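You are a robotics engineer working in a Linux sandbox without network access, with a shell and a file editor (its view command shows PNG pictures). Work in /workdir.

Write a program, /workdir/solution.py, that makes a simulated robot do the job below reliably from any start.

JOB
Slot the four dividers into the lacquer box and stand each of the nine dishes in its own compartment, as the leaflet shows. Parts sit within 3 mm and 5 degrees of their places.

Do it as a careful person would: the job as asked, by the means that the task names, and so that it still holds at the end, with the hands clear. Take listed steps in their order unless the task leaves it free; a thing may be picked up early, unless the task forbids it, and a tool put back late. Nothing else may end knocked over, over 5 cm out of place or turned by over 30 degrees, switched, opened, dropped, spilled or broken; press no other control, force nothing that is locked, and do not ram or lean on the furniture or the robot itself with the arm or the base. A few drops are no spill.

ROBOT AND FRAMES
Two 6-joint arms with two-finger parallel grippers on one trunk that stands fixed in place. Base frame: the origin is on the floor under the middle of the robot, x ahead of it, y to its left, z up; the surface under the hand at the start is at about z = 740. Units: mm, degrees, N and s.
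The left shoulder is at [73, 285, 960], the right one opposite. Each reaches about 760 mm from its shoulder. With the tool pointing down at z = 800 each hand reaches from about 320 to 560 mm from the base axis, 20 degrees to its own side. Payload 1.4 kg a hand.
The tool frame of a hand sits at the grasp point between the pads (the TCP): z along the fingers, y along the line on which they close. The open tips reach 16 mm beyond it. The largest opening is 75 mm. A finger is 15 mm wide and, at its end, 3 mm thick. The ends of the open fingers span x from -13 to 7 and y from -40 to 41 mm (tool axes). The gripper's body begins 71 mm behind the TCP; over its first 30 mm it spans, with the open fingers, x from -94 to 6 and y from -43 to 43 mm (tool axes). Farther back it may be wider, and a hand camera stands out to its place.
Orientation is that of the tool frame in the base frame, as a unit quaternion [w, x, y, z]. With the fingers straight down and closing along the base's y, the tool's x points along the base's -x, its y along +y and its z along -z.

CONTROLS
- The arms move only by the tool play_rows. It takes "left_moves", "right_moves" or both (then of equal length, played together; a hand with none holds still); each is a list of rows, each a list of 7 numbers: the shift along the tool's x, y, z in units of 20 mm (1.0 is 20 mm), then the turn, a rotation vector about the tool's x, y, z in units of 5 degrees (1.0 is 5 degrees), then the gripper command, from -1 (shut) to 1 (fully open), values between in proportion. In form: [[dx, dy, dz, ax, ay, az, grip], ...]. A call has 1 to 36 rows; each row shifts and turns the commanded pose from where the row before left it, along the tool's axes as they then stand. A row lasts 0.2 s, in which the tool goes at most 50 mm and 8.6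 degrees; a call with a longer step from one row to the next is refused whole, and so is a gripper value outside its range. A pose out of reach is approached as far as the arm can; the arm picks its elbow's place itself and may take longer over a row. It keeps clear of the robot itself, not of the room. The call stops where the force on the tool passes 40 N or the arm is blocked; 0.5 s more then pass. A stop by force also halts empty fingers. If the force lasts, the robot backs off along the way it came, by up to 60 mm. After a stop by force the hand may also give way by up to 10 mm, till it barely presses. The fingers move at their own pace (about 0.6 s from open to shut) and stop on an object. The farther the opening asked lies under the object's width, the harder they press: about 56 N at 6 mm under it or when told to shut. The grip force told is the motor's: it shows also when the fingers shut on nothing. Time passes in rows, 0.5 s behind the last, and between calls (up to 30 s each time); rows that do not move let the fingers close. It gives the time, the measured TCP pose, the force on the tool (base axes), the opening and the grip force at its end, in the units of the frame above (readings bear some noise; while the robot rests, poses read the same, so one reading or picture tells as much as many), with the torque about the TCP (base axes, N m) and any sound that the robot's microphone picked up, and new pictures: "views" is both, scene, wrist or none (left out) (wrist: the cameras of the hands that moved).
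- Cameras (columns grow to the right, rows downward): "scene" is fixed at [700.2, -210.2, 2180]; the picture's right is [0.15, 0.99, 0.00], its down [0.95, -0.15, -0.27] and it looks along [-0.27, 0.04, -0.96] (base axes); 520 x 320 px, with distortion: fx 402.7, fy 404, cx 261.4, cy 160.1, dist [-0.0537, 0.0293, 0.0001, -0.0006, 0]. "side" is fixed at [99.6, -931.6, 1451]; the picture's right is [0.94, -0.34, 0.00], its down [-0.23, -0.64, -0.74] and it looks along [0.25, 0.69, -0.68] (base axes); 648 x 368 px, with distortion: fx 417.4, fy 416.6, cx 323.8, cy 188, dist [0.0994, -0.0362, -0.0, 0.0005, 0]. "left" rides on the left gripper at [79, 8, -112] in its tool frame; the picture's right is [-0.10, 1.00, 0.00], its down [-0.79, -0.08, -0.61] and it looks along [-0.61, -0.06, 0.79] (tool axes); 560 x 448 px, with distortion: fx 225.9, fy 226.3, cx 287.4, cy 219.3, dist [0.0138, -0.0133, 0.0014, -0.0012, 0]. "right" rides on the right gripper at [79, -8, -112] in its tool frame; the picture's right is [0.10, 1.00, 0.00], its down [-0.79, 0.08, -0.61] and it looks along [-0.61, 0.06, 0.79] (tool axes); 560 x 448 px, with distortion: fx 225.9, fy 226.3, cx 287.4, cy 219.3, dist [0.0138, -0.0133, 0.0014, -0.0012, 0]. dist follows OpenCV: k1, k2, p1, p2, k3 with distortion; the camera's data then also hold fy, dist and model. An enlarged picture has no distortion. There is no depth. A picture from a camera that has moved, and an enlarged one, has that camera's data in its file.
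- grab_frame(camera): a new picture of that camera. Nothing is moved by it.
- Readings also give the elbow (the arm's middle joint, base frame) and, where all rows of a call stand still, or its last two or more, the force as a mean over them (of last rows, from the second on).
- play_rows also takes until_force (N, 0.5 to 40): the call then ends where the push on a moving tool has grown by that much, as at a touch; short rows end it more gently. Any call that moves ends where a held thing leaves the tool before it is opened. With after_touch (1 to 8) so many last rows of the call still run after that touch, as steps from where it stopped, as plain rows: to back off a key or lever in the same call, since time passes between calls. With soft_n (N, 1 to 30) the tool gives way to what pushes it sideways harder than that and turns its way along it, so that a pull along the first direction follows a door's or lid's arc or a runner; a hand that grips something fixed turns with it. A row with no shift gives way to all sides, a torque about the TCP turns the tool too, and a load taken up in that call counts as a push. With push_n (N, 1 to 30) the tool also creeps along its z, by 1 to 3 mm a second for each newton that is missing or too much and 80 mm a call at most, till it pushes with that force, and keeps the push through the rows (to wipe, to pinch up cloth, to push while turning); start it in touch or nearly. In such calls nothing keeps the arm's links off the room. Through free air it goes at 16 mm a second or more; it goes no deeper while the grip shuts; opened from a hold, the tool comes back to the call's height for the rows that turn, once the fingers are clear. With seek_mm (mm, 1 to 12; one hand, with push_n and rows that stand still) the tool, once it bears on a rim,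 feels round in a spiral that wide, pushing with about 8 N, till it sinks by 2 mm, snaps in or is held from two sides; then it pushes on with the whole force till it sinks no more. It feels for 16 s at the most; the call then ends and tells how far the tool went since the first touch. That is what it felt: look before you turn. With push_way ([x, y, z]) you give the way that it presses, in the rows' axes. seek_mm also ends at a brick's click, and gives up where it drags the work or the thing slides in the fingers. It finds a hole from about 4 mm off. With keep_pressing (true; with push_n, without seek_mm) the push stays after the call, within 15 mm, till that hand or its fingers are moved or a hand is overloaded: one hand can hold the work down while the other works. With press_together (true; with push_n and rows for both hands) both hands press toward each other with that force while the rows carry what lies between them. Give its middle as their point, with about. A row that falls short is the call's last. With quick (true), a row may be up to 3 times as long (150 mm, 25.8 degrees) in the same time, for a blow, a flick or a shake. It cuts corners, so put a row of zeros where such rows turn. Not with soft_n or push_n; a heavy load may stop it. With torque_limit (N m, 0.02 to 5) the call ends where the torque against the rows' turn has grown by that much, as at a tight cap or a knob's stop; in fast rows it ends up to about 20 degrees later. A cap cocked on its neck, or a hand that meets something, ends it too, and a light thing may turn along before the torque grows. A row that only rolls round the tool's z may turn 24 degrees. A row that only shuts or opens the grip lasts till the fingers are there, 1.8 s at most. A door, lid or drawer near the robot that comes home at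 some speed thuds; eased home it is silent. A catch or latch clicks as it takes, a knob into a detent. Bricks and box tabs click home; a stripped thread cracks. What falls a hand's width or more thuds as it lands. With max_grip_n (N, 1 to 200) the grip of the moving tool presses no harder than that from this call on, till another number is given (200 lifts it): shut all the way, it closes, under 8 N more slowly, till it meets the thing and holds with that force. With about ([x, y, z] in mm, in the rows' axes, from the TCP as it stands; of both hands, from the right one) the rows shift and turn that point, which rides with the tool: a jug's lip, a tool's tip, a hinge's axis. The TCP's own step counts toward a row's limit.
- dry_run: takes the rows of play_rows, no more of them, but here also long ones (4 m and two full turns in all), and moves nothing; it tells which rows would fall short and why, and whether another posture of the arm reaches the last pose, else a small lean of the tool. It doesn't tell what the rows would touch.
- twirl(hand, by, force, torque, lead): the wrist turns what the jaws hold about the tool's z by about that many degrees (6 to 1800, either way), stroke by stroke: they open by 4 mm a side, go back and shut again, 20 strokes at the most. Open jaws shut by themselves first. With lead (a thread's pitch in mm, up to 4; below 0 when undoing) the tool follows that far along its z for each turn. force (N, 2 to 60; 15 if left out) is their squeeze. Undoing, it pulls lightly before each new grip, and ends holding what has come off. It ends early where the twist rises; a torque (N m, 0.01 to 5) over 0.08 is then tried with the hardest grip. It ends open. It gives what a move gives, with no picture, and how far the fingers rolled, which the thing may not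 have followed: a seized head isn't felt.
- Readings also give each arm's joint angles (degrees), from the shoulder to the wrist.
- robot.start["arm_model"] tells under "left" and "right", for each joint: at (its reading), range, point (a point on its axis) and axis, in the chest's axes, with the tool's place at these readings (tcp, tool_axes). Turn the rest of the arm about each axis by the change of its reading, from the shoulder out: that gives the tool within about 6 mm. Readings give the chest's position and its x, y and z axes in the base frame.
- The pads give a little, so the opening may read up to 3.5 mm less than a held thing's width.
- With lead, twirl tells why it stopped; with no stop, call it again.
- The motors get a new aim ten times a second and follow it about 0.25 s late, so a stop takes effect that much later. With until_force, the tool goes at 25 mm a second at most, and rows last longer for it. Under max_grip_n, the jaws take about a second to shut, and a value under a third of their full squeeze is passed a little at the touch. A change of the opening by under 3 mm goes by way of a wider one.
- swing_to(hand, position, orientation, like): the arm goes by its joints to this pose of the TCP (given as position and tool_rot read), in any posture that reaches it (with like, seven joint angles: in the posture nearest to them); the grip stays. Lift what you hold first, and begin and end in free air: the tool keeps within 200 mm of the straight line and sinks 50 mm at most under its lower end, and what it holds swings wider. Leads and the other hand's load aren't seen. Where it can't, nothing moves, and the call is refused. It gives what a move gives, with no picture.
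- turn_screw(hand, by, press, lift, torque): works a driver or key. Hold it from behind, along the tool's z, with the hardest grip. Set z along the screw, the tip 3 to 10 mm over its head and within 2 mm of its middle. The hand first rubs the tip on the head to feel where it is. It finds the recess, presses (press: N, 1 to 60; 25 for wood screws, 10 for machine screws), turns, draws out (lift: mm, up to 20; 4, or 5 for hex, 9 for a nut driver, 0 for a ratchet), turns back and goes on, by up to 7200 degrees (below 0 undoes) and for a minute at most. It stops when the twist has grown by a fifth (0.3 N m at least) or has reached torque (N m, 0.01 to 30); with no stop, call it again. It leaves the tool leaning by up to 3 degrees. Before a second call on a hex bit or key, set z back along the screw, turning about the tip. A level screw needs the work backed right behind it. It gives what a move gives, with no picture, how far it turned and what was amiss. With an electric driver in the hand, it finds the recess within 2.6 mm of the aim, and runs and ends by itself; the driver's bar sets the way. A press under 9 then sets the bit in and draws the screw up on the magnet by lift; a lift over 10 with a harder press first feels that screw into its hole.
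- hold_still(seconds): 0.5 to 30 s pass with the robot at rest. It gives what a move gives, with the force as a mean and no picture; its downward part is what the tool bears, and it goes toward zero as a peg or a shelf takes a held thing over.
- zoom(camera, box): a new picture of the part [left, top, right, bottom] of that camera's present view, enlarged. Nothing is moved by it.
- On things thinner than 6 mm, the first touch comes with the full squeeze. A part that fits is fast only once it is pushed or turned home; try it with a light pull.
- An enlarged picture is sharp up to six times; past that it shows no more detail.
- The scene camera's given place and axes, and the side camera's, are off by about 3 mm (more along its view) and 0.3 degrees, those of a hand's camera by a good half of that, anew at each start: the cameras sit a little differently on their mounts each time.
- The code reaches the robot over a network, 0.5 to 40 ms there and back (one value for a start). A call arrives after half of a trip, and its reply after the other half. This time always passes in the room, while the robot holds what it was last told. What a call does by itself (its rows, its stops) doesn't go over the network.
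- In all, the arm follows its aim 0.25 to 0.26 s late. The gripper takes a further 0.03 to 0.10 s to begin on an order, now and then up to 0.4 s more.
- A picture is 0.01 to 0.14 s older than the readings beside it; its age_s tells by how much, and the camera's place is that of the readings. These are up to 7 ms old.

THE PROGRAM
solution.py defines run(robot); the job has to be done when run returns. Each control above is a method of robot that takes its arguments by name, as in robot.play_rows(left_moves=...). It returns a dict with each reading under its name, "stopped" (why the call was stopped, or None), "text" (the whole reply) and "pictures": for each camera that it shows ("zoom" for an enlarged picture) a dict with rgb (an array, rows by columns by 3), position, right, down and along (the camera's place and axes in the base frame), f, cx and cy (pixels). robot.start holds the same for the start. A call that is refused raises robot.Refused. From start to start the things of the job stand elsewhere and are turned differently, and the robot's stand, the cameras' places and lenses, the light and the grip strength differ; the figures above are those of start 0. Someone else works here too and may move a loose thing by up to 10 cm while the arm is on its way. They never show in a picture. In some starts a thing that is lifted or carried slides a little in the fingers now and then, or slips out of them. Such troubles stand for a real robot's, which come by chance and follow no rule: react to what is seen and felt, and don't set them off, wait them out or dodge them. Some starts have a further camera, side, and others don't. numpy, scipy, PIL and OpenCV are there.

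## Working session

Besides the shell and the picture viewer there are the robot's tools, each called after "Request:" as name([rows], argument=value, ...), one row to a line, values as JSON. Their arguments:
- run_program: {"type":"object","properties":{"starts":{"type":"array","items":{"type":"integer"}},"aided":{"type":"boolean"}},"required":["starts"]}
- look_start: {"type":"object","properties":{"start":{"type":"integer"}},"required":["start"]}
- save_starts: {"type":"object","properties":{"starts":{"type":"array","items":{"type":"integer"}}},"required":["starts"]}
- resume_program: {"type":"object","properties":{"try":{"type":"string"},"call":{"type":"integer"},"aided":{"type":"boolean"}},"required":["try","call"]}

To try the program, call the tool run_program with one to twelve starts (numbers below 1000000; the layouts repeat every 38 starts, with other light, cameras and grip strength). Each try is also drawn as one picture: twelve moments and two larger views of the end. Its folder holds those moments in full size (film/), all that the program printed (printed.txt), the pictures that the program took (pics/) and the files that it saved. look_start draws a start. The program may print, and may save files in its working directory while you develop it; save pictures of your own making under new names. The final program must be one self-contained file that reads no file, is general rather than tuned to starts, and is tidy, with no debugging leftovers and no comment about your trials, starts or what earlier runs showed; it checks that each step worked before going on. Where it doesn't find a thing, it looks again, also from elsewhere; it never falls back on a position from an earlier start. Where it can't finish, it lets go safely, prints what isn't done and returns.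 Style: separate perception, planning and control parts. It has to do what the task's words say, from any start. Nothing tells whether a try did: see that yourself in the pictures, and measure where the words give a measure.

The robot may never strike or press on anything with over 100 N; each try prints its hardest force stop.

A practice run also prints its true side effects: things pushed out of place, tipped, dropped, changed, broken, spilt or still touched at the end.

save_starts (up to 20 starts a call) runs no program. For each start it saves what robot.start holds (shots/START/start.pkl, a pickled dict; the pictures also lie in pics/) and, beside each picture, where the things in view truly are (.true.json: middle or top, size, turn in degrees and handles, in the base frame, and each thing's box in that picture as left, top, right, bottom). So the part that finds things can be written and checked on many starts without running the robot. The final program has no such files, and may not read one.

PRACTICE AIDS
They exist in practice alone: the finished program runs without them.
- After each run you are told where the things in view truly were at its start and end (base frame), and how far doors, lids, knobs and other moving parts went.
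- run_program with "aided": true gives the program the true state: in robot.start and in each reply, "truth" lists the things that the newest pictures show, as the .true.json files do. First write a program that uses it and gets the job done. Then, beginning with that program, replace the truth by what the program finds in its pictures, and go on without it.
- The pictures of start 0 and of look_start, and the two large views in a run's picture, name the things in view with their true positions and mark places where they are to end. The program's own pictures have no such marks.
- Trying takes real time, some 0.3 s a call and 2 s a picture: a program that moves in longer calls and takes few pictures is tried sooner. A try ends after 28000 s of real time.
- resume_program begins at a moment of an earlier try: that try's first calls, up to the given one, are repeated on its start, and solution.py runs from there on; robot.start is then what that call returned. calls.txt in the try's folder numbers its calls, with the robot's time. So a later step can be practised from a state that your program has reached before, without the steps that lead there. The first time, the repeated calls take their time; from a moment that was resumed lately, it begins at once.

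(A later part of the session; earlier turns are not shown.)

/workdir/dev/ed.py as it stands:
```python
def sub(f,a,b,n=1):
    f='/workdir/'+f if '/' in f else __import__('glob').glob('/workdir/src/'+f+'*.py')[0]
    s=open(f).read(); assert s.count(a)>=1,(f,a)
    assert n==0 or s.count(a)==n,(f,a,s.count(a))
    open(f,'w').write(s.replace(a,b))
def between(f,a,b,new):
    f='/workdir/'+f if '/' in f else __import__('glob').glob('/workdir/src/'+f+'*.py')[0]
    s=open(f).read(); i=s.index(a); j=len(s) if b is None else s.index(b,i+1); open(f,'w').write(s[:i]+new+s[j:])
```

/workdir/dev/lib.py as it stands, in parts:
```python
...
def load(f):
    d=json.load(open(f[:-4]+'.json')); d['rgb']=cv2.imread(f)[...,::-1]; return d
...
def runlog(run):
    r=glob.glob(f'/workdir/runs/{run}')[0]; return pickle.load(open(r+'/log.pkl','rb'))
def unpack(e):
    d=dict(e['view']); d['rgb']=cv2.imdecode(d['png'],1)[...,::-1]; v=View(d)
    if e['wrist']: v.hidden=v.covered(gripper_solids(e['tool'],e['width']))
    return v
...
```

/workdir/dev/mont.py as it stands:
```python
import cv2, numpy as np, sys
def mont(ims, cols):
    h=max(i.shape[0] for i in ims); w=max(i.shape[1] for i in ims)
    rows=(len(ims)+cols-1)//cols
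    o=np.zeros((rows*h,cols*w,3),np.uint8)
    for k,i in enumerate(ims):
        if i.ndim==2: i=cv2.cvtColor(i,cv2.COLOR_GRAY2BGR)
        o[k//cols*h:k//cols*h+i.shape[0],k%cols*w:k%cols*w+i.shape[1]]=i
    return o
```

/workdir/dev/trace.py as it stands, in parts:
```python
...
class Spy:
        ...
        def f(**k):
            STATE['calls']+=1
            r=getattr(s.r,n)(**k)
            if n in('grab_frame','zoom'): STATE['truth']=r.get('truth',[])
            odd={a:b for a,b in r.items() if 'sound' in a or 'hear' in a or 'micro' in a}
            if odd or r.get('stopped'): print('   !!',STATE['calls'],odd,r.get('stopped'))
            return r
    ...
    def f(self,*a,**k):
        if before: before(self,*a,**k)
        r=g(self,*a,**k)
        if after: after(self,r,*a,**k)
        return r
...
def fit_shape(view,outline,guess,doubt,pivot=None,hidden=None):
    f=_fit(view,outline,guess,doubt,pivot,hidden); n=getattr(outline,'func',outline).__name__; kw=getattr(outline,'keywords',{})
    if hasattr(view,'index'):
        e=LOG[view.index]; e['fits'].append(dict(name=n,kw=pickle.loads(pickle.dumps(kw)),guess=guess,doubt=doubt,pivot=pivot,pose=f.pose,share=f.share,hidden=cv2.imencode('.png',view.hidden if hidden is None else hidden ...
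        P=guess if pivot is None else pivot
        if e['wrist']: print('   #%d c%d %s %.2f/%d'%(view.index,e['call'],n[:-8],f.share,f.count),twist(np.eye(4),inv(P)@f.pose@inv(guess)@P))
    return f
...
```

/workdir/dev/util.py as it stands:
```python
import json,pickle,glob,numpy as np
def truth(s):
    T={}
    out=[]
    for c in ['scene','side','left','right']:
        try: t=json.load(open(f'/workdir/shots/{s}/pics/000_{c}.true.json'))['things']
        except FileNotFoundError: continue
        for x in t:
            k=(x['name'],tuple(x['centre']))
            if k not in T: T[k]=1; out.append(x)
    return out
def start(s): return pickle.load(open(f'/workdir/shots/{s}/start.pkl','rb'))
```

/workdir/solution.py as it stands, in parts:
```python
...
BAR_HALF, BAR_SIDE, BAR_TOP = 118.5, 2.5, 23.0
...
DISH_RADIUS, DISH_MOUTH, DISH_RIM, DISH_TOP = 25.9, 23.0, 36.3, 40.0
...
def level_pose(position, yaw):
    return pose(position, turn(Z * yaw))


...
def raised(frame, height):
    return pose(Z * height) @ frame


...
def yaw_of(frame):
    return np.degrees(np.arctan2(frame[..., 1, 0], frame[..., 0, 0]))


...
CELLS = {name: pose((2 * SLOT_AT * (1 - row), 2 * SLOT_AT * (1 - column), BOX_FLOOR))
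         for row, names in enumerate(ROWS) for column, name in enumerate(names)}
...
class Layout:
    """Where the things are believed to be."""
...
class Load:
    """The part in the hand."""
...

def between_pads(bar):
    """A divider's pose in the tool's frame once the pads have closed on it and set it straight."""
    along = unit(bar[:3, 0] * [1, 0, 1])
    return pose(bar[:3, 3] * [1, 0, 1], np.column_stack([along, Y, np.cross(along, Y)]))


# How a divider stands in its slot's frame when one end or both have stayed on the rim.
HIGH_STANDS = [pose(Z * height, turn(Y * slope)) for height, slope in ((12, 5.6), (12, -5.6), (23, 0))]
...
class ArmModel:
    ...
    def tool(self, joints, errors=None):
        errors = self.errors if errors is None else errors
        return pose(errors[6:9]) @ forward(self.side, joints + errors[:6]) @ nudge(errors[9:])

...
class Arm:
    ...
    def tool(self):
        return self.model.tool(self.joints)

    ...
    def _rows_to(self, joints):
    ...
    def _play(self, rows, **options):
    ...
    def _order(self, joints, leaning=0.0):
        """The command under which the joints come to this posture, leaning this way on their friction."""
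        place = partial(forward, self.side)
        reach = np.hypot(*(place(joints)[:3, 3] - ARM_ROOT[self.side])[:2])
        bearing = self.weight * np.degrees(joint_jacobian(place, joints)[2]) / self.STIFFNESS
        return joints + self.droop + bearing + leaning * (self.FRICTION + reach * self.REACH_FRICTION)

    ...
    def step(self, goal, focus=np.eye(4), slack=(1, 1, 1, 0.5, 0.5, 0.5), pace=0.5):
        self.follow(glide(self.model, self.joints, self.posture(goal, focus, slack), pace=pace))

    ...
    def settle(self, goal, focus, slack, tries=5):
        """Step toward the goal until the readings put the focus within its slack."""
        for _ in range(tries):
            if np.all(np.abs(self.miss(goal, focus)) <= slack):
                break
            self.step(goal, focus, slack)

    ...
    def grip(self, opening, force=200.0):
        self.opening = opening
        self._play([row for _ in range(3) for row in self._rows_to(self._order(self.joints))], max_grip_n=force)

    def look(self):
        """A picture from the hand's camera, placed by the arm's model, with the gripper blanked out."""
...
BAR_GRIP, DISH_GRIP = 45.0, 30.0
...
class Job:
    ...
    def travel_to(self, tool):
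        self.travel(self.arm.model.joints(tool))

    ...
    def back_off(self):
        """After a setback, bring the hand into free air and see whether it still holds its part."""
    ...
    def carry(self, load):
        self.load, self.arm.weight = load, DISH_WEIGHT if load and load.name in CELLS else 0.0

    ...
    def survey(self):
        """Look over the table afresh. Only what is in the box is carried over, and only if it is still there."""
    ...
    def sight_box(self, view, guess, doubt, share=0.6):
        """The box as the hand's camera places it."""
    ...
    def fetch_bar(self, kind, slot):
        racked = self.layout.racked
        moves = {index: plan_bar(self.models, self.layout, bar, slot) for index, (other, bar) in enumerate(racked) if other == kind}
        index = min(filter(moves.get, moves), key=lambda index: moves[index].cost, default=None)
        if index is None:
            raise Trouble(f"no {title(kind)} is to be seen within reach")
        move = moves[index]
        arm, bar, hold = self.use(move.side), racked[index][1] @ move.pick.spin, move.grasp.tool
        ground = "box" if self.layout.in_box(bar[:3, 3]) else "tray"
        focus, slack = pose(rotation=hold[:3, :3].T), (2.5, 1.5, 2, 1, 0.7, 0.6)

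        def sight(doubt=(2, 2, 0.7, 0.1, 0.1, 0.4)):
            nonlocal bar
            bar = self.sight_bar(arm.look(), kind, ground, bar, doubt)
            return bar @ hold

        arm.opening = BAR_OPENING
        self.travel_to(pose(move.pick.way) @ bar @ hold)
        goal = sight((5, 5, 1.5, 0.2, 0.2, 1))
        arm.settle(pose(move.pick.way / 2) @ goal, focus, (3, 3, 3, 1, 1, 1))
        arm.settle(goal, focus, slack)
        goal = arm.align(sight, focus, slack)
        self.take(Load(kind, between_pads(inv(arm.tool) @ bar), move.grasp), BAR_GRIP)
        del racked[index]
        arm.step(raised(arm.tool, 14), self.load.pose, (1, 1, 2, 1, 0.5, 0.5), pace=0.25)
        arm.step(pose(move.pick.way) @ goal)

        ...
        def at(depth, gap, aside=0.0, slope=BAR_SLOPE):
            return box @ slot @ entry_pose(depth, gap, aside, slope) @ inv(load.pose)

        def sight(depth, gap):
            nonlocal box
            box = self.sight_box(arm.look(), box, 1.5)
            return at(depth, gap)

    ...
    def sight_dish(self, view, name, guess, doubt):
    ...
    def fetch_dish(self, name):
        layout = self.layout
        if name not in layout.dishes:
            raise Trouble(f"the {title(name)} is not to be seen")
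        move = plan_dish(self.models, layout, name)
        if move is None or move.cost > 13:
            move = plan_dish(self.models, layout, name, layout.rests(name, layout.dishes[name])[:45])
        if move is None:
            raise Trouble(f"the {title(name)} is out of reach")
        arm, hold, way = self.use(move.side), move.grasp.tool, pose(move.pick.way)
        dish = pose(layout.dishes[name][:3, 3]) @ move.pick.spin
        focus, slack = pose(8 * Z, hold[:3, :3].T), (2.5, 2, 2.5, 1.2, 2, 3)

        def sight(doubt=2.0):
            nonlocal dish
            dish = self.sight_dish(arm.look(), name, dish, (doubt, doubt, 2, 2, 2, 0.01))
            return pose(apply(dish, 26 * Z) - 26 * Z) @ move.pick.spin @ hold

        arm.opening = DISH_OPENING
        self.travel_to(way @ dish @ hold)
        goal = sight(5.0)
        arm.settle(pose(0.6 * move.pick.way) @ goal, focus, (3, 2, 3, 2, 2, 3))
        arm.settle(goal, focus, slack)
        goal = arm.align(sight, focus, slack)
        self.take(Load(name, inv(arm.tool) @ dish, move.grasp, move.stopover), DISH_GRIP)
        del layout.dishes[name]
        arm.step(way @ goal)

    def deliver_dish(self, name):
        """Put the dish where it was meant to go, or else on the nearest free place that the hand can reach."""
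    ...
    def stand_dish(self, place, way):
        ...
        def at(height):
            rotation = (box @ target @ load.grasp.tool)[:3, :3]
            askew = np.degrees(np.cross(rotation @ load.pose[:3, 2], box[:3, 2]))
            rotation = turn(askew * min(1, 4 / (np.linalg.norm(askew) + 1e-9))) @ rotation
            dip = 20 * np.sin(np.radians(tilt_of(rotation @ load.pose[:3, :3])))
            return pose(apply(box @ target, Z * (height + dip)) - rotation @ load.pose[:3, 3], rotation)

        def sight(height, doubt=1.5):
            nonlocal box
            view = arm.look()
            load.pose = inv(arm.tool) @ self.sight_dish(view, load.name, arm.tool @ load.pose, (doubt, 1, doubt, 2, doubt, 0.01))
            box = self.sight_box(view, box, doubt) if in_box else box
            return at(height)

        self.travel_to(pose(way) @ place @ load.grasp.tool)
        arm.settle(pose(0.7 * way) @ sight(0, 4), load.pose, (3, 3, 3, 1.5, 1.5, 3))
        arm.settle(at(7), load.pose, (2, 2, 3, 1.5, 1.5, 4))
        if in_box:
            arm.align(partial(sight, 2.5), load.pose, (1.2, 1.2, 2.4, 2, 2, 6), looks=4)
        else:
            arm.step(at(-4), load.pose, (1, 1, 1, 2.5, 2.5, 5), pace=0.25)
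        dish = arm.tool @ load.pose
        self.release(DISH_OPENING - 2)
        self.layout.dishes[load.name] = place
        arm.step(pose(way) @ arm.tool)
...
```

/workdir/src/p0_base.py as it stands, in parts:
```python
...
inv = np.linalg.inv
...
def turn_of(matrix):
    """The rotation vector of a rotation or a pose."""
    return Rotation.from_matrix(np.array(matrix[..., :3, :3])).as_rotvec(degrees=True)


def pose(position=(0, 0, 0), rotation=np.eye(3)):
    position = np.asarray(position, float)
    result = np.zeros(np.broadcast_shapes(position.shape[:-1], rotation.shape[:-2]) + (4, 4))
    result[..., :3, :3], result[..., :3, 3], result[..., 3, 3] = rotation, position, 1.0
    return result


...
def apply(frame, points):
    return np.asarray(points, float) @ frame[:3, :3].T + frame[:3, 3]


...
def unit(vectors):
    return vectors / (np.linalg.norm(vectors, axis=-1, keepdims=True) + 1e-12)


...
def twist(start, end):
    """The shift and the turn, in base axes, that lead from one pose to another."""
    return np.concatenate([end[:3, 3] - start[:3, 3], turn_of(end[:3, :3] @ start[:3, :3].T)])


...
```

View /workdir/dev/a.png

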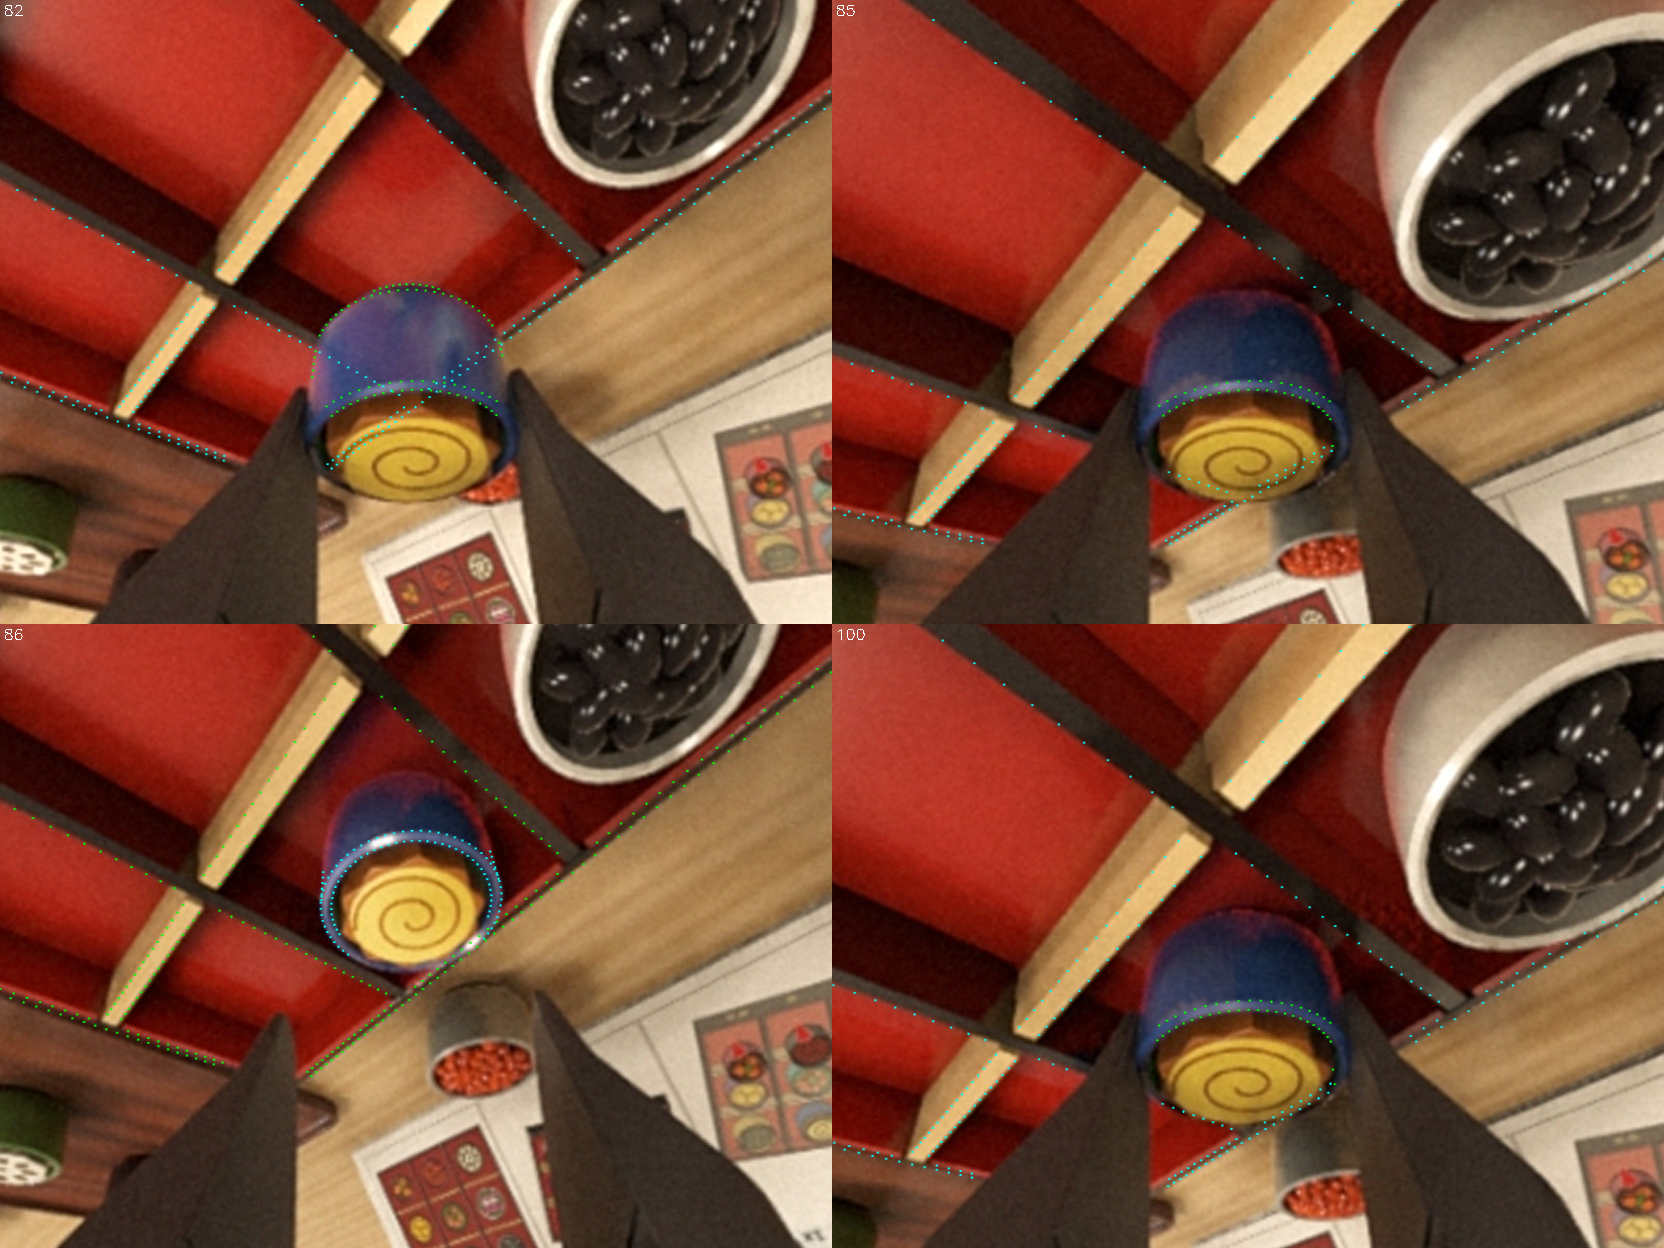

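```bash
cd /workdir/dev; sed -i "s/gripper_solids(e\['tool'\],e\['width'\]))/gripper_solids(e['tool'],e['width']+1),2)/" lib.py; cat > t17.py <<'EOF'
from lib import *
def held(d):
    up=unit(d[:3,2]*[1,0,1]); c=apply(d,Z*26)*[1,0,1]
    return pose(c-26*up,np.column_stack([np.cross(Y,up),Y,up]))
for run in sys.argv[1:]:
    L=runlog(run); seq=[]
    for i,e in enumerate(L):
        F={f['name']:f for f in e['fits']}
        if not e['wrist'] or 'dish_outline' not in F or 'box_outline' not in F: seq=[]; continue
        if e['held'] is not None: seq.append((i,e,F)); continue
        if len(seq)<2: continue
        (i0,e0,F0),(i1,e1,F1)=seq[0],seq[-1]; seq=[]
        free=inv(e0['tool'])@F0['dish_outline']['pose']
        g=e0['tool']@held(e0['held']); f=fit_shape(unpack(e0),dish_outline,g,(4,.2,4,.2,4,.01),g@pose(Z*26)); h=inv(e0['tool'])@f.pose
        g=e1['tool']@h; f1=fit_shape(unpack(e1),partial(dish_outline,sunk=True),g,(1,.01,1,.01,.3,.01),g@pose(Z*26))
        land=inv(F['box_outline']['pose'])@F['dish_outline']['pose']
        a=inv(land)@inv(F1['box_outline']['pose'])@g; b=inv(land)@inv(F1['box_outline']['pose'])@f1.pose
        print(i0,e0['side'][0],'lean %3d'%np.degrees(np.arcsin(h[0,2])),'free y %5.2f roll %5.1f'%(apply(free,Z*26)[1],np.degrees(free[1,2])),'sh %.2f %.2f'%(f.share,f1.share),'slide',twist(np.eye(4),inv(held(e0['held']))@h)[[0,2,4]],'pred-land',a[:3,3],turn_of(a)[:2],'low',b[:3,3])
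EOF
python3 t17.py 017_start41 017_start45 017_start50 017_start62
```

```text
53 r lean -34 free y  0.32 roll   0.6 sh 0.84 0.71 slide [ 1.68 -3.27  4.38] pred-land [3.03 1.83 0.51] [0.19 4.58] low [3.09 1.83 0.4 ]
61 l lean -10 free y  0.01 roll  -0.3 sh 1.00 0.96 slide [-0.22  0.87 -0.29] pred-land [-2.48 -1.16  2.87] [ 2.18 -1.67] low [-1.89 -1.23  4.8 ]
67 l lean  -9 free y -0.02 roll  -0.3 sh 0.99 1.00 slide [-0.38  1.12 -0.51] pred-land [0.3  0.08 3.07] [-0.35  1.57] low [0.52 0.07 2.6 ]
74 r lean -50 free y -0.16 roll   2.9 sh 0.87 0.77 slide [ 0.25  0.05 -3.02] pred-land [2.27 0.66 1.57] [ 3.57 -2.36] low [2.15 0.61 2.39]
82 l lean -21 free y -0.14 roll  -0.0 sh 0.90 0.98 slide [ 0.93 -1.21  0.47] pred-land [-0.12 -2.66  3.73] [ 2.15 -1.25] low [-0.3  -2.67  3.93]
90 l lean -20 free y -0.35 roll   0.5 sh 0.94 0.96 slide [ 0.94 -2.03 -0.38] pred-land [-1.22 -2.79  4.71] [ 2.52 -1.59] low [-1.25 -2.79  4.78]
96 l lean -20 free y -0.33 roll   0.2 sh 0.93 0.92 slide [ 1.13 -1.33  0.26] pred-land [ 1.23 -4.56 -0.05] [1.78 0.62] low [ 1.11 -4.57  0.07]
107 l lean -19 free y -0.26 roll   0.1 sh 0.94 0.96 slide [ 2.36 -0.84 -1.3 ] pred-land [ 0.87 -0.67  0.89] [-0.18 -0.4 ] low [ 0.9  -0.67  0.96]
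114 r lean -19 free y  0.32 roll  -0.1 sh 0.93 0.98 slide [-0.45  0.85 -0.18] pred-land [0.53 0.13 2.61] [ 0.02 -0.54] low [0.54 0.13 2.64]
120 r lean  -9 free y  0.28 roll   0.5 sh 0.96 1.00 slide [-0.67  0.98 -0.08] pred-land [-0.    0.48  2.78] [0.71 0.36] low [0.09 0.49 2.55]
126 r lean -15 free y  0.79 roll   0.1 sh 0.96 0.94 slide [ 0.16  0.23 -0.04] pred-land [0.45 0.33 2.37] [0.03 0.6 ] low [0.48 0.33 2.42]
133 r lean  -7 free y  0.46 roll  -0.1 sh 0.99 1.00 slide [ 0.07  3.4  -2.46] pred-land [0.44 0.21 2.04] [-0.12 -0.08] low [0.88 0.2  1.24]
140 r lean  -9 free y  0.39 roll   0.5 sh 0.97 0.98 slide [-0.41  1.15 -0.42] pred-land [0.2  0.77 2.65] [0.38 0.03] low [0.48 0.78 1.87]
146 r lean  -9 free y  0.42 roll   0.2 sh 0.99 0.98 slide [ 0.26  0.64 -0.01] pred-land [ 0.55 -0.03  2.31] [ 0.01 -1.39] low [ 0.69 -0.03  1.72]
155 r lean -30 free y  0.10 roll   0.5 sh 0.87 1.00 slide [-0.69  0.1   0.26] pred-land [0.34 0.45 2.  ] [0.47 0.71] low [0.02 0.44 2.2 ]
161 r lean  -8 free y  0.25 roll   0.7 sh 0.99 1.00 slide [-0.31  0.98 -0.5 ] pred-land [0.6  0.03 2.99] [ 0.23 -0.26] low [0.17 0.02 3.7 ]
54 r lean -25 free y -0.03 roll   1.1 sh 0.98 1.00 slide [ 0.33 -0.24  0.13] pred-land [0.75 1.44 2.  ] [ 0.65 -0.01] low [0.08 1.43 2.55]
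60 l lean -10 free y -0.09 roll  -0.3 sh 0.97 0.98 slide [ 1.2   3.26 -0.24] pred-land [-0.34  0.14  0.78] [1.23 0.63] low [-0.16  0.15  0.53]
78 r lean -32 free y  0.06 roll   1.1 sh 0.88 0.84 slide [ 0.89 -1.1   1.16] pred-land [-2.15 -0.83  2.18] [1.28 0.31] low [-2.5  -0.83  2.39]
84 r lean  -9 free y  0.06 roll   0.5 sh 0.99 1.00 slide [-0.76  1.45 -0.39] pred-land [0.29 0.35 3.52] [ 0.39 -0.18] low [0.54 0.35 3.  ]
90 r lean -13 free y  0.42 roll   0.4 sh 0.95 0.98 slide [-0.39  0.52  0.24] pred-land [1.15 0.49 4.4 ] [0.77 1.09] low [1.2  0.49 4.54]
97 l lean  -9 free y -0.47 roll  -0.5 sh 0.86 0.94 slide [-0.89  2.66 -1.12] pred-land [ 0.78 -0.52  4.48] [-0.46 -0.41] low [ 0.82 -0.52  4.35]
102 r lean -19 free y -0.09 roll   0.4 sh 0.95 1.00 slide [-2.39  1.01 -0.47] pred-land [-0.5   0.28  2.94] [0.24 0.82] low [-0.48  0.28  3.  ]
108 r lean -10 free y  0.21 roll   0.5 sh 0.99 0.96 slide [-0.12  0.6   0.1 ] pred-land [0.71 0.47 1.33] [ 1.07 -1.53] low [0.63 0.48 1.17]
115 r lean -10 free y  0.25 roll   0.7 sh 0.96 0.96 slide [ 0.13 -0.18  0.05] pred-land [1.74 0.81 4.66] [ 0.67 -0.18] low [1.21 0.8  5.29]
123 r lean  -8 free y  0.53 roll   1.1 sh 0.96 1.00 slide [-0.39  1.26 -0.83] pred-land [1.31 0.67 7.84] [ 0.66 -3.59] low [1.29 0.67 7.66]
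129 r lean  -9 free y  0.79 roll  -0.8 sh 0.96 1.00 slide [ 0.72  0.59 -1.45] pred-land [ 0.87 -0.09  8.74] [-0.66 -3.34] low [ 1.14 -0.1   8.18]
135 r lean  -9 free y  0.37 roll   1.2 sh 0.99 1.00 slide [-0.22  0.88 -0.77] pred-land [1.08 0.92 7.87] [-3.3  -3.08] low [0.74 0.93 8.1 ]
142 r lean  -4 free y  0.97 roll  -0.7 sh 0.98 0.98 slide [-0.56  0.77 -0.07] pred-land [-0.11 -0.42  9.13] [-0.55 -4.52] low [ 0.07 -0.42  8.63]
59 r lean -40 free y  0.22 roll  -0.5 sh 0.97 0.89 slide [ 1.84 -1.65 -2.55] pred-land [-1.05  2.52  4.11] [-0.63 -2.38] low [-1.12  2.51  3.89]
67 l lean -19 free y -0.27 roll  -0.2 sh 0.92 0.98 slide [-0.43  0.69 -0.19] pred-land [ 0.95 -2.73  2.66] [1.29 1.01] low [ 1.22 -2.73  2.56]
75 l lean -20 free y -0.23 roll  -0.7 sh 0.74 0.96 slide [1.7  3.84 1.59] pred-land [ 0.49 -0.08  2.52] [0.85 1.82] low [ 0.4  -0.09  2.73]
81 l lean -20 free y -0.26 roll  -0.1 sh 0.89 0.98 slide [-2.38  0.62  1.56] pred-land [0.41 0.24 0.59] [0.95 0.97] low [-0.27  0.26 -0.03]
55 r lean -20 free y  0.04 roll   0.7 sh 0.93 0.98 slide [-0.43  0.34  0.23] pred-land [-1.63  0.56  3.36] [-0.08 -0.87] low [-1.89  0.55  3.53]
61 r lean -24 free y  0.16 roll   0.0 sh 0.98 1.00 slide [ 0.53  0.14 -0.55] pred-land [-1.7  -1.42  3.82] [ 0.49 -0.16] low [-1.79 -1.42  3.84]
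68 r lean -25 free y  0.13 roll   0.0 sh 0.99 1.00 slide [-0.08 -0.08 -0.01] pred-land [0.3  0.18 3.23] [ 0.2  -0.04] low [0.19 0.18 3.33]
```

```bash
cd /workdir/dev; sed -i "s/print(i0,e0\['side'\]\[0\],/if e['call']-e1['call']==3: print(i0,i1,e0['side'][0],/; s/'free y %5.2f roll %5.1f'%(apply(free,Z\*26)\[1\],np.degrees(free\[1,2\])),//" t17.py; python3 t17.py 017_start41 017_start45 017_start50 017_start62 | sed 's/slide.*pred/pred/'; cd ..;  awk '/FETCH_DISH carrot c490/,/FETCH_DISH carrot c511/' runs/017_start45/printed.txt | cut -c1-150 | grep -v like
```

```text
53 56 r lean -34 sh 0.84 0.71 pred-land [3.03 1.83 0.51] [0.19 4.58] low [3.09 1.83 0.4 ]
61 63 l lean -10 sh 1.00 0.96 pred-land [-2.48 -1.16  2.87] [ 2.18 -1.67] low [-1.89 -1.23  4.8 ]
67 69 l lean  -9 sh 0.99 1.00 pred-land [0.3  0.08 3.07] [-0.35  1.57] low [0.52 0.07 2.6 ]
82 85 l lean -21 sh 0.90 0.98 pred-land [-0.12 -2.66  3.73] [ 2.15 -1.25] low [-0.3  -2.67  3.93]
90 92 l lean -20 sh 0.94 0.96 pred-land [-1.22 -2.79  4.71] [ 2.52 -1.59] low [-1.25 -2.79  4.78]
107 110 l lean -19 sh 0.94 0.96 pred-land [ 0.87 -0.67  0.89] [-0.18 -0.4 ] low [ 0.9  -0.67  0.96]
114 116 r lean -19 sh 0.93 0.98 pred-land [0.53 0.13 2.61] [ 0.02 -0.54] low [0.54 0.13 2.64]
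120 122 r lean  -9 sh 0.96 1.00 pred-land [-0.    0.48  2.78] [0.71 0.36] low [0.09 0.49 2.55]
126 129 r lean -15 sh 0.96 0.94 pred-land [0.45 0.33 2.37] [0.03 0.6 ] low [0.48 0.33 2.42]
133 135 r lean  -7 sh 0.99 1.00 pred-land [0.44 0.21 2.04] [-0.12 -0.08] low [0.88 0.2  1.24]
140 142 r lean  -9 sh 0.97 0.98 pred-land [0.2  0.77 2.65] [0.38 0.03] low [0.48 0.78 1.87]
146 149 r lean  -9 sh 0.99 0.98 pred-land [ 0.55 -0.03  2.31] [ 0.01 -1.39] low [ 0.69 -0.03  1.72]
155 157 r lean -30 sh 0.87 1.00 pred-land [0.34 0.45 2.  ] [0.47 0.71] low [0.02 0.44 2.2 ]
54 56 r lean -25 sh 0.98 1.00 pred-land [0.75 1.44 2.  ] [ 0.65 -0.01] low [0.08 1.43 2.55]
60 63 l lean -10 sh 0.97 0.98 pred-land [-0.34  0.14  0.78] [1.23 0.63] low [-0.16  0.15  0.53]
78 80 r lean -32 sh 0.88 0.84 pred-land [-2.15 -0.83  2.18] [1.28 0.31] low [-2.5  -0.83  2.39]
84 86 r lean  -9 sh 0.99 1.00 pred-land [0.29 0.35 3.52] [ 0.39 -0.18] low [0.54 0.35 3.  ]
90 92 r lean -13 sh 0.95 0.98 pred-land [1.15 0.49 4.4 ] [0.77 1.09] low [1.2  0.49 4.54]
97 98 l lean  -9 sh 0.86 0.94 pred-land [ 0.78 -0.52  4.48] [-0.46 -0.41] low [ 0.82 -0.52  4.35]
102 104 r lean -19 sh 0.95 1.00 pred-land [-0.5   0.28  2.94] [0.24 0.82] low [-0.48  0.28  3.  ]
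108 110 r lean -10 sh 0.99 0.96 pred-land [0.71 0.47 1.33] [ 1.07 -1.53] low [0.63 0.48 1.17]
115 117 r lean -10 sh 0.96 0.96 pred-land [1.74 0.81 4.66] [ 0.67 -0.18] low [1.21 0.8  5.29]
123 125 r lean  -8 sh 0.96 1.00 pred-land [1.31 0.67 7.84] [ 0.66 -3.59] low [1.29 0.67 7.66]
129 131 r lean  -9 sh 0.96 1.00 pred-land [ 0.87 -0.09  8.74] [-0.66 -3.34] low [ 1.14 -0.1   8.18]
135 138 r lean  -9 sh 0.99 1.00 pred-land [1.08 0.92 7.87] [-3.3  -3.08] low [0.74 0.93 8.1 ]
142 144 r lean  -4 sh 0.98 0.98 pred-land [-0.11 -0.42  9.13] [-0.55 -4.52] low [ 0.07 -0.42  8.63]
59 63 r lean -40 sh 0.97 0.89 pred-land [-1.05  2.52  4.11] [-0.63 -2.38] low [-1.12  2.51  3.89]
67 69 l lean -19 sh 0.92 0.98 pred-land [ 0.95 -2.73  2.66] [1.29 1.01] low [ 1.22 -2.73  2.56]
75 77 l lean -20 sh 0.74 0.96 pred-land [ 0.49 -0.08  2.52] [0.85 1.82] low [ 0.4  -0.09  2.73]
81 83 l lean -20 sh 0.89 0.98 pred-land [0.41 0.24 0.59] [0.95 0.97] low [-0.27  0.26 -0.03]
55 57 r lean -20 sh 0.93 0.98 pred-land [-1.63  0.56  3.36] [-0.08 -0.87] low [-1.89  0.55  3.53]
61 63 r lean -24 sh 0.98 1.00 pred-land [-1.7  -1.42  3.82] [ 0.49 -0.16] low [-1.79 -1.42  3.84]
68 70 r lean -25 sh 0.99 1.00 pred-land [0.3  0.18 3.23] [ 0.2  -0.04] low [0.19 0.18 3.33]
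FETCH_DISH carrot c490
 PLAN right lean 10 cost 6.7 firm 1 yaw -29 at [ 0.  0. 26.] via None
   #133 c492 dish 0.95/160 [-4.44 -9.82 -5.03 -1.51  0.34  0.  ]
      step [-1.89  3.09  3.49 -6.02 -0.    1.43] miss [-0.71 -0.8  -0.83 -0.3   0.28  0.11] F [-2.  1.  0.]
      step [-0.01  4.71  2.11 -6.79  0.19 -0.41] miss [-1.2   0.08 -0.13 -0.03  0.29 -0.27] F [ 0. -1. -0.]
   #134 c495 dish 0.97/132 [ 0.48  1.84 -0.69  0.34  0.53  0.  ]
   grip 0 -> 50.2
      step [ 0.52 -7.31 -4.33 11.29  0.01 -0.19] miss [-2.16  0.59  0.47 -0.15 -0.05  0.08] F [-1.  1. -1.]
DELIVER_DISH carrot c497
   #135 c499 dish 0.89/96 [ 2.09 -1.38 -3.46 -0.01  0.92  0.  ]
   #135 c499 box 0.96/150 [0.5  1.67 0.52 0.09 0.06 0.02]
      step [-0.38 -0.91  4.1  -4.89  1.02  0.01] miss [-0.58 -0.78  0.26 -0.09 -0.19 -0.1 ] F [-2. -2. -1.]
      step [-0.04  4.09  1.99 -5.81  0.06 -0.02] miss [-0.43 -0.8  -1.39  0.02  0.07 -0.14] F [ 0.  1. -2.]
   #136 c502 dish 0.89/62 [ 0.44  1.43 -1.05  4.57  1.44  0.  ]
   #136 c502 box 0.98/134 [ 0.18 -0.37 -0.29 -0.08  0.09  0.21]
      step [ 1.54 -0.91  2.23 -3.18 -3.97 -1.  ] miss [ 0.33 -0.5  -0.59  0.15 -0.14 -0.17] F [ 1. -0. -1.]
   #137 c504 dish 0.90/62 [-0.14 -0.09 -0.12 -0.11  0.72 -0.  ]
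   #137 c504 box 0.94/135 [-0.31  0.9   0.04  0.15  0.03 -0.2 ]
      step [ 0.07 -0.02  0.04 -0.03  0.17  0.7 ] miss [-0.5  -0.97 -0.83  0.01  0.14  0.46] F [ 1. -0. -0.]
      step [ 0.03 -0.01 -0.    0.   -0.07 -0.01] miss [-0.49 -1.02 -0.78 -0.05  0.15  0.47] F [ 0.  1. -1.]
      step [ 0.08 -0.06  0.03  0.01 -0.01  0.02] miss [-0.44 -0.64 -0.51 -0.07  0.12  0.56] F [ 0.  2. -1.]
   #138 c508 dish 0.89/62 [ 0.03 -0.02 -0.24 -0.15  0.57 -0.  ]
   #138 c508 box 0.94/137 [ 0.2  -0.36 -0.19 -0.06 -0.11  0.1 ]
   grip 61.0 -> 61.2
      step [-0.17 -6.51 -4.04 10.67  0.1   0.11] miss [ 1.89 -0.52  0.04 -0.08  0.12  0.06] F [-3. -2. -0.]
   #139 c511 box 0.98/172 [ 0.26 -1.51  0.44  0.07  0.15  0.13]
   #139 c511 dish 1.00/118 [-2.11 -5.16 -0.08  0.04  0.17  0.  ]
 STOOD carrot [ 2.32 -5.09 -0.08] 0.2 true [ 3.01 -5.4 ]
FETCH_DISH carrot c511
```

```bash
cd /workdir/dev && python3 - <<'EOF'
from ed import *
between('p4','def between_pads(','# How a divider stands','''def between_pads(part, height):
    """A part's pose in the tool's frame once the pads have closed on it at this height and set it straight."""
    along = unit(part[:3, 0] * [1, 0, 1])
    return pose(apply(part, Z * height) * [1, 0, 1], np.column_stack([along, Y, np.cross(along, Y)])) @ pose(-Z * height)


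''')
sub('p6','between_pads(inv(arm.tool) @ bar)','between_pads(inv(arm.tool) @ bar, BAR_TOP)')
sub('p6','Load(name, inv(arm.tool) @ dish, move.grasp','Load(name, between_pads(inv(arm.tool) @ dish, DISH_RIM), move.grasp')
between('p6','        def sight(height, doubt=1.5):','        arm.settle(at(7)','''        def sight(height, doubt=1.5, slip=(1, 0.01, 1, 0.01, 0.3, 0.01)):
            nonlocal box
            view = arm.look()
            load.pose = inv(arm.tool) @ self.sight_dish(view, load.name, arm.tool @ held, slip)
            box = self.sight_box(view, box, doubt) if in_box else box
            return at(height)

        self.travel_to(pose(way) @ place @ load.grasp.tool)
        held = load.pose
        arm.settle(pose(0.7 * way) @ sight(0, 4, (4, 0.2, 4, 0.2, 4, 0.01)), load.pose, (3, 3, 3, 1.5, 1.5, 3))
        held = load.pose
''')
EOF
cat > resume.py <<'EOF'
import os
_init=Job.__init__
def _resumed(self,robot):
    robot.start=robot.hold_still(seconds=0.5); _init(self,robot)
    self.layout=Layout(**SAVED['layout']); self.arm=self.arms[SAVED['side']]; self.calibrated=True
    for k,d in SAVED['arms'].items():
        d=dict(d); vars(self.arms[k].model).update(d.pop('model')); vars(self.arms[k]).update(d)
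Job.__init__=_resumed; Job.fold_arms=lambda s:None
EOF
cat > build.py <<'EOF'
import glob,sys,pickle,base64
def part(a):
    if '@' in a:
        run,call=a.split('@'); d=pickle.load(open(f'/workdir/runs/{run}/saves.pkl','rb'))[int(call)]
        return "import base64\nSAVED=pickle.loads(base64.b64decode(%r))\n"%base64.b64encode(pickle.dumps(d))+open('/workdir/dev/resume.py').read()
    return open('/workdir/dev/'+a+'.py').read()
parts=[open(f).read() for f in sorted(glob.glob('/workdir/src/p*.py'))]+[part(a) for a in sys.argv[1:]]
open('/workdir/solution.py','w').write('\n\n\n'.join(p.strip('\n') for p in parts)+'\n')
compile(open('/workdir/solution.py').read(),'solution.py','exec')
EOF
cat > exp3.py <<'EOF'
def release(self,opening):
    arm=self.arm; L=self.layout; n=self.load.name; mode=STATE['mode']; hp=self.load.pose; out=[]
    def see(tag,held):
        v=arm.look(); box=self.sight_box(v,L.box,2); C=box@CELLS[n]; C=C@level_pose((0,0,0),yaw_of(inv(C)@arm.tool@hp))
        d=self.sight_dish(v,n,arm.tool@hp,(1,.01,1,.01,.3,.01)) if held else self.sight_dish(v,n,C,(2,2,.1,.3,.3,.01))
        out.append('%s hand %s %s dish %s'%(tag,(inv(C)@arm.tool@hp)[:3,3].round(1),turn_of(inv(C)@arm.tool@hp)[:2].round(1),(inv(C)@d)[:2,3].round(1)))
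    see('pre',True)
    if mode=='soft': arm.grip(0,2); see('soft%.1f'%arm.width,True)
    if mode=='slow':
        rows=[]
        for o in (44,48,49.5,50.5,51.5,52.5,54): arm.opening=o; rows+=arm._rows_to(arm._order(arm.joints))
        arm._play(rows)
    if mode=='touch': arm.step(raised(arm.tool,-4),hp,(.5,.5,1,2,2,5),pace=.25); see('touch',True)
    arm.grip(opening,DISH_GRIP if mode=='same' else 2 if mode=='soft' else 200); self.carry(None)
    see('post',False); print('REL',mode,' | '.join(out))
Job.release=release
def work(self):
    for k in range(15):
        STATE['mode']=['plain','same','soft','slow','touch'][k%5]
        try:
            if not self.load: self.fetch_dish('egg roll')
            self.deliver_dish('egg roll')
        except Trouble: self.back_off(); self.survey()
Job.work=work
EOF
python3 build.py trace 017_start41@281 exp3; sed -n 279,284p ../runs/017_start41/calls.txt | cut -c1-150
```

```text
279 528.9 s play_rows
280 531.6 s play_rows
281 531.6 s grab_frame
282 540.3 s play_rows
283 542.4 s play_rows
284 549.4 s play_rows
```

Request:
resume_program(try="017_start41", call=281, aided=true)

```text
start 41: the program ran to its end; ended at 1432 s after 582 calls; force stops 0; side effects: none; picture: runs/018_start41/film.png
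truly, at the start (base frame, mm): lacquer box middle [415.0, 1.0, 755.0], turned -87.0 degrees; plain divider middle [465.0, 310.0, 755.0], turned 0.0 degrees; black divider middle [465.0, 360.0, 755.0], turned 0.0 degrees; plain divider middle [465.0, 210.0, 755.0], turned 0.0 degrees; black divider middle [465.0, 260.0, 755.0], turned 0.0 degrees; black bean dish middle [563.0, -436.0, 760.0], turned 100.0 degrees; egg roll dish middle [732.0, -266.0, 760.0], turned -129.0 degrees; kelp roll dish middle [348.0, -274.0, 764.0], turned -16.0 degrees; fish cake dish middle [553.0, -290.0, 764.0], turned -40.0 degrees; prawn dish middle [348.0, -192.0, 764.0], turned 58.0 degrees; chestnut dish middle [476.0, -448.0, 760.0], turned 53.0 degrees; lotus root dish middle [463.0, -248.0, 764.0], turned -166.0 degrees; salmon roe dish middle [595.0, -40.0, 760.0], turned 117.0 degrees; carrot dish middle [363.0, -480.0, 760.0], turned 106.0 degrees; divider tray middle [465.0, 285.0, 746.0], turned -90.0 degrees; serving tray middle [448.0, -274.0, 746.0], turned -90.0 degrees
truly, at the end (base frame, mm): lacquer box middle [415.0, 1.0, 755.0], turned -87.0 degrees; plain divider middle [454.0, 4.0, 758.0], turned -87.0 degrees; black divider middle [417.0, -38.0, 758.0], turned 3.0 degrees; plain divider middle [375.0, -1.0, 758.0], turned -87.0 degrees; black divider middle [412.0, 41.0, 758.0], turned 3.0 degrees; black bean dish middle [488.0, 86.0, 767.0], turned 167.0 degrees; egg roll dish middle [493.0, 7.0, 767.0], turned -112.0 degrees; kelp roll dish middle [348.0, -274.0, 764.0], turned -16.0 degrees; fish cake dish middle [553.0, -290.0, 764.0], turned -40.0 degrees; prawn dish middle [348.0, -192.0, 764.0], turned 58.0 degrees; chestnut dish middle [476.0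, -448.0, 760.0], turned 53.0 degrees; lotus root dish middle [463.0, -248.0, 764.0], turned -166.0 degrees; salmon roe dish middle [595.0, -40.0, 760.0], turned 117.0 degrees; carrot dish middle [363.0, -480.0, 760.0], turned 106.0 degrees; lacquer box leaflet middle [745.0, 13.0, 873.0], turned -90.0 degrees; divider tray middle [465.0, 284.0, 746.0], turned -90.0 degrees
```

```bash
cd /workdir; grep -E "^REL|STOOD|PLAN|TROUBLE|Error" runs/018_start41/printed.txt | cut -c1-250 | sed 's/cost.*//; s/  */ /g'
```

```text
 PLAN left lean 20 
REL plain pre hand [0.3 0.2 0.8] [-0.5 0.9] dish [0.1 0.2] | post hand [1.2 0.3 0.2] [-0.4 0.7] dish [-1.7 0.5]
 STOOD egg roll [-1.13 1.59 0.02] 0.2 true [-0.79 1.91]
 PLAN right lean 20 
TROUBLE c36 the right arm was stopped: stopped in row 9 (right hand): the held thing left the tool; the commanded pose is now the measured one
 PLAN right lean 20 
REL soft pre hand [ 0. -0.1 1. ] [0.6 0.2] dish [-0.1 -0.1] | soft50.5 hand [-0. -0.1 1. ] [0.6 0.2] dish [-0.2 -0.1] | post hand [-0.1 -0.1 1. ] [0.6 0.2] dish [-0.2 0.1]
 STOOD egg roll [-0.33 -0.06 0.02] 0.1 true [-0.85 0.91]
 PLAN left lean 20 
REL slow pre hand [1.9 4. 6.3] [-0.2 0.4] dish [1.8 4. ] | post hand [ 7.9 6. 13.1] [-0.1 -0.4] dish [2. 4.8]
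 STOOD egg roll [4.76 1.82 0.04] 0.1 true [5.25 2.59]
 PLAN right lean 20 
REL touch pre hand [-1. -0. 4.8] [-0.2 -1.1] dish [-1. -0.] | touch hand [-2. 0.1 1.1] [-0.1 -0.9] dish [-2. 0.1] | post hand [-2. 0.1 1.1] [-0.1 -1. ] dish [-1.5 -0. ]
 STOOD egg roll [-1.15 -1.05 0.03] 0.1 true [-0.9 -0.09]
 PLAN left lean 20 
REL plain pre hand [2. 3.4 5.2] [ 0. -0.] dish [2. 3.4] | post hand [2.2 3.5 5.3] [ 0. -0.1] dish [-0.1 3.7]
 STOOD egg roll [2.32 2.84 0.01] 0.2 true [2.31 3.75]
 PLAN left lean 20 
REL same pre hand [2.6 4.1 5.3] [0.1 0. ] dish [2.4 4.1] | post hand [3.1 4.4 6.9] [ 0.1 -0. ] dish [1.2 4.5]
 STOOD egg roll [3.73 2.46 0.02] 0.1 true [4.25 2.65]
 PLAN left lean 20 
REL soft pre hand [0.6 3.5 4.8] [0.3 0.4] dish [0.2 3.5] | soft50.8 hand [-0.1 3.5 5.6] [0.3 0.6] dish [-0.4 3.5] | post hand [ 3.5 5. 10. ] [0.4 0. ] dish [-1.2 3.9]
 STOOD egg roll [1.63 3.52 0.01] 0.1 true [1.31 3.8 ]
 PLAN right lean 20 
REL slow pre hand [-0.6 -1. 0.8] [-0.1 -0.3] dish [-0.6 -1. ] | post hand [-0.5 -1.2 0.9] [-0.1 -0.3] dish [-0.2 -1.3]
 STOOD egg roll [ 0.61 -1. 0.02] 0.0 true [ 1.1 -0.19]
 PLAN left lean 20 
TROUBLE c418 the left arm was stopped: stopped in row 10 (left hand): the held thing left the tool; the commanded pose is now the measured one
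 PLAN left lean 20 
REL plain pre hand [-0.1 0.1 3.3] [ 0.3 -0.9] dish [-0. 0.1] | post hand [-0.2 0.1 3.3] [ 0.3 -0.9] dish [1.6 1.4]
 STOOD egg roll [ 1.71 -0.12 0.02] 0.1 true [2.15 0.75]
 PLAN left lean 20 
REL same pre hand [-0.7 0.1 1.1] [ 0. -0.5] dish [-0.6 0.1] | post hand [-0.8 0.1 1.1] [ 0. -0.4] dish [-1.2 0.3]
 STOOD egg roll [-0.92 1.13 0.01] 0.1 true [-0.79 1.91]
 PLAN left lean 20 
REL soft pre hand [-0.1 0.1 4.1] [-0.1 1. ] dish [-0.1 0.1] | soft50.8 hand [-0.8 0.1 4. ] [-0.1 1.1] dish [-0.7 0.1] | post hand [-0.6 0.1 4.2] [-0.1 1.1] dish [-1.6 0.7]
 STOOD egg roll [-0.98 1.64 0.04] 0.1 true [-0.79 1.91]
 PLAN right lean 20 
TROUBLE c528 the right arm was stopped: stopped in row 11 (right hand): the held thing left the tool; the commanded pose is now the measured one
 PLAN left lean 20 
REL touch pre hand [-0.5 0.2 2.6] [-0.7 -0.6] dish [-0.5 0.2] | touch hand [-0.7 0.3 -0.3] [-0.7 -0.5] dish [-0.7 0.3] | post hand [-0.7 0.3 -0.3] [-0.7 -0.5] dish [-1.6 0.7]
 STOOD egg roll [-0.93 1.85 0.03] 0.2 true [-0.79 1.91]
```

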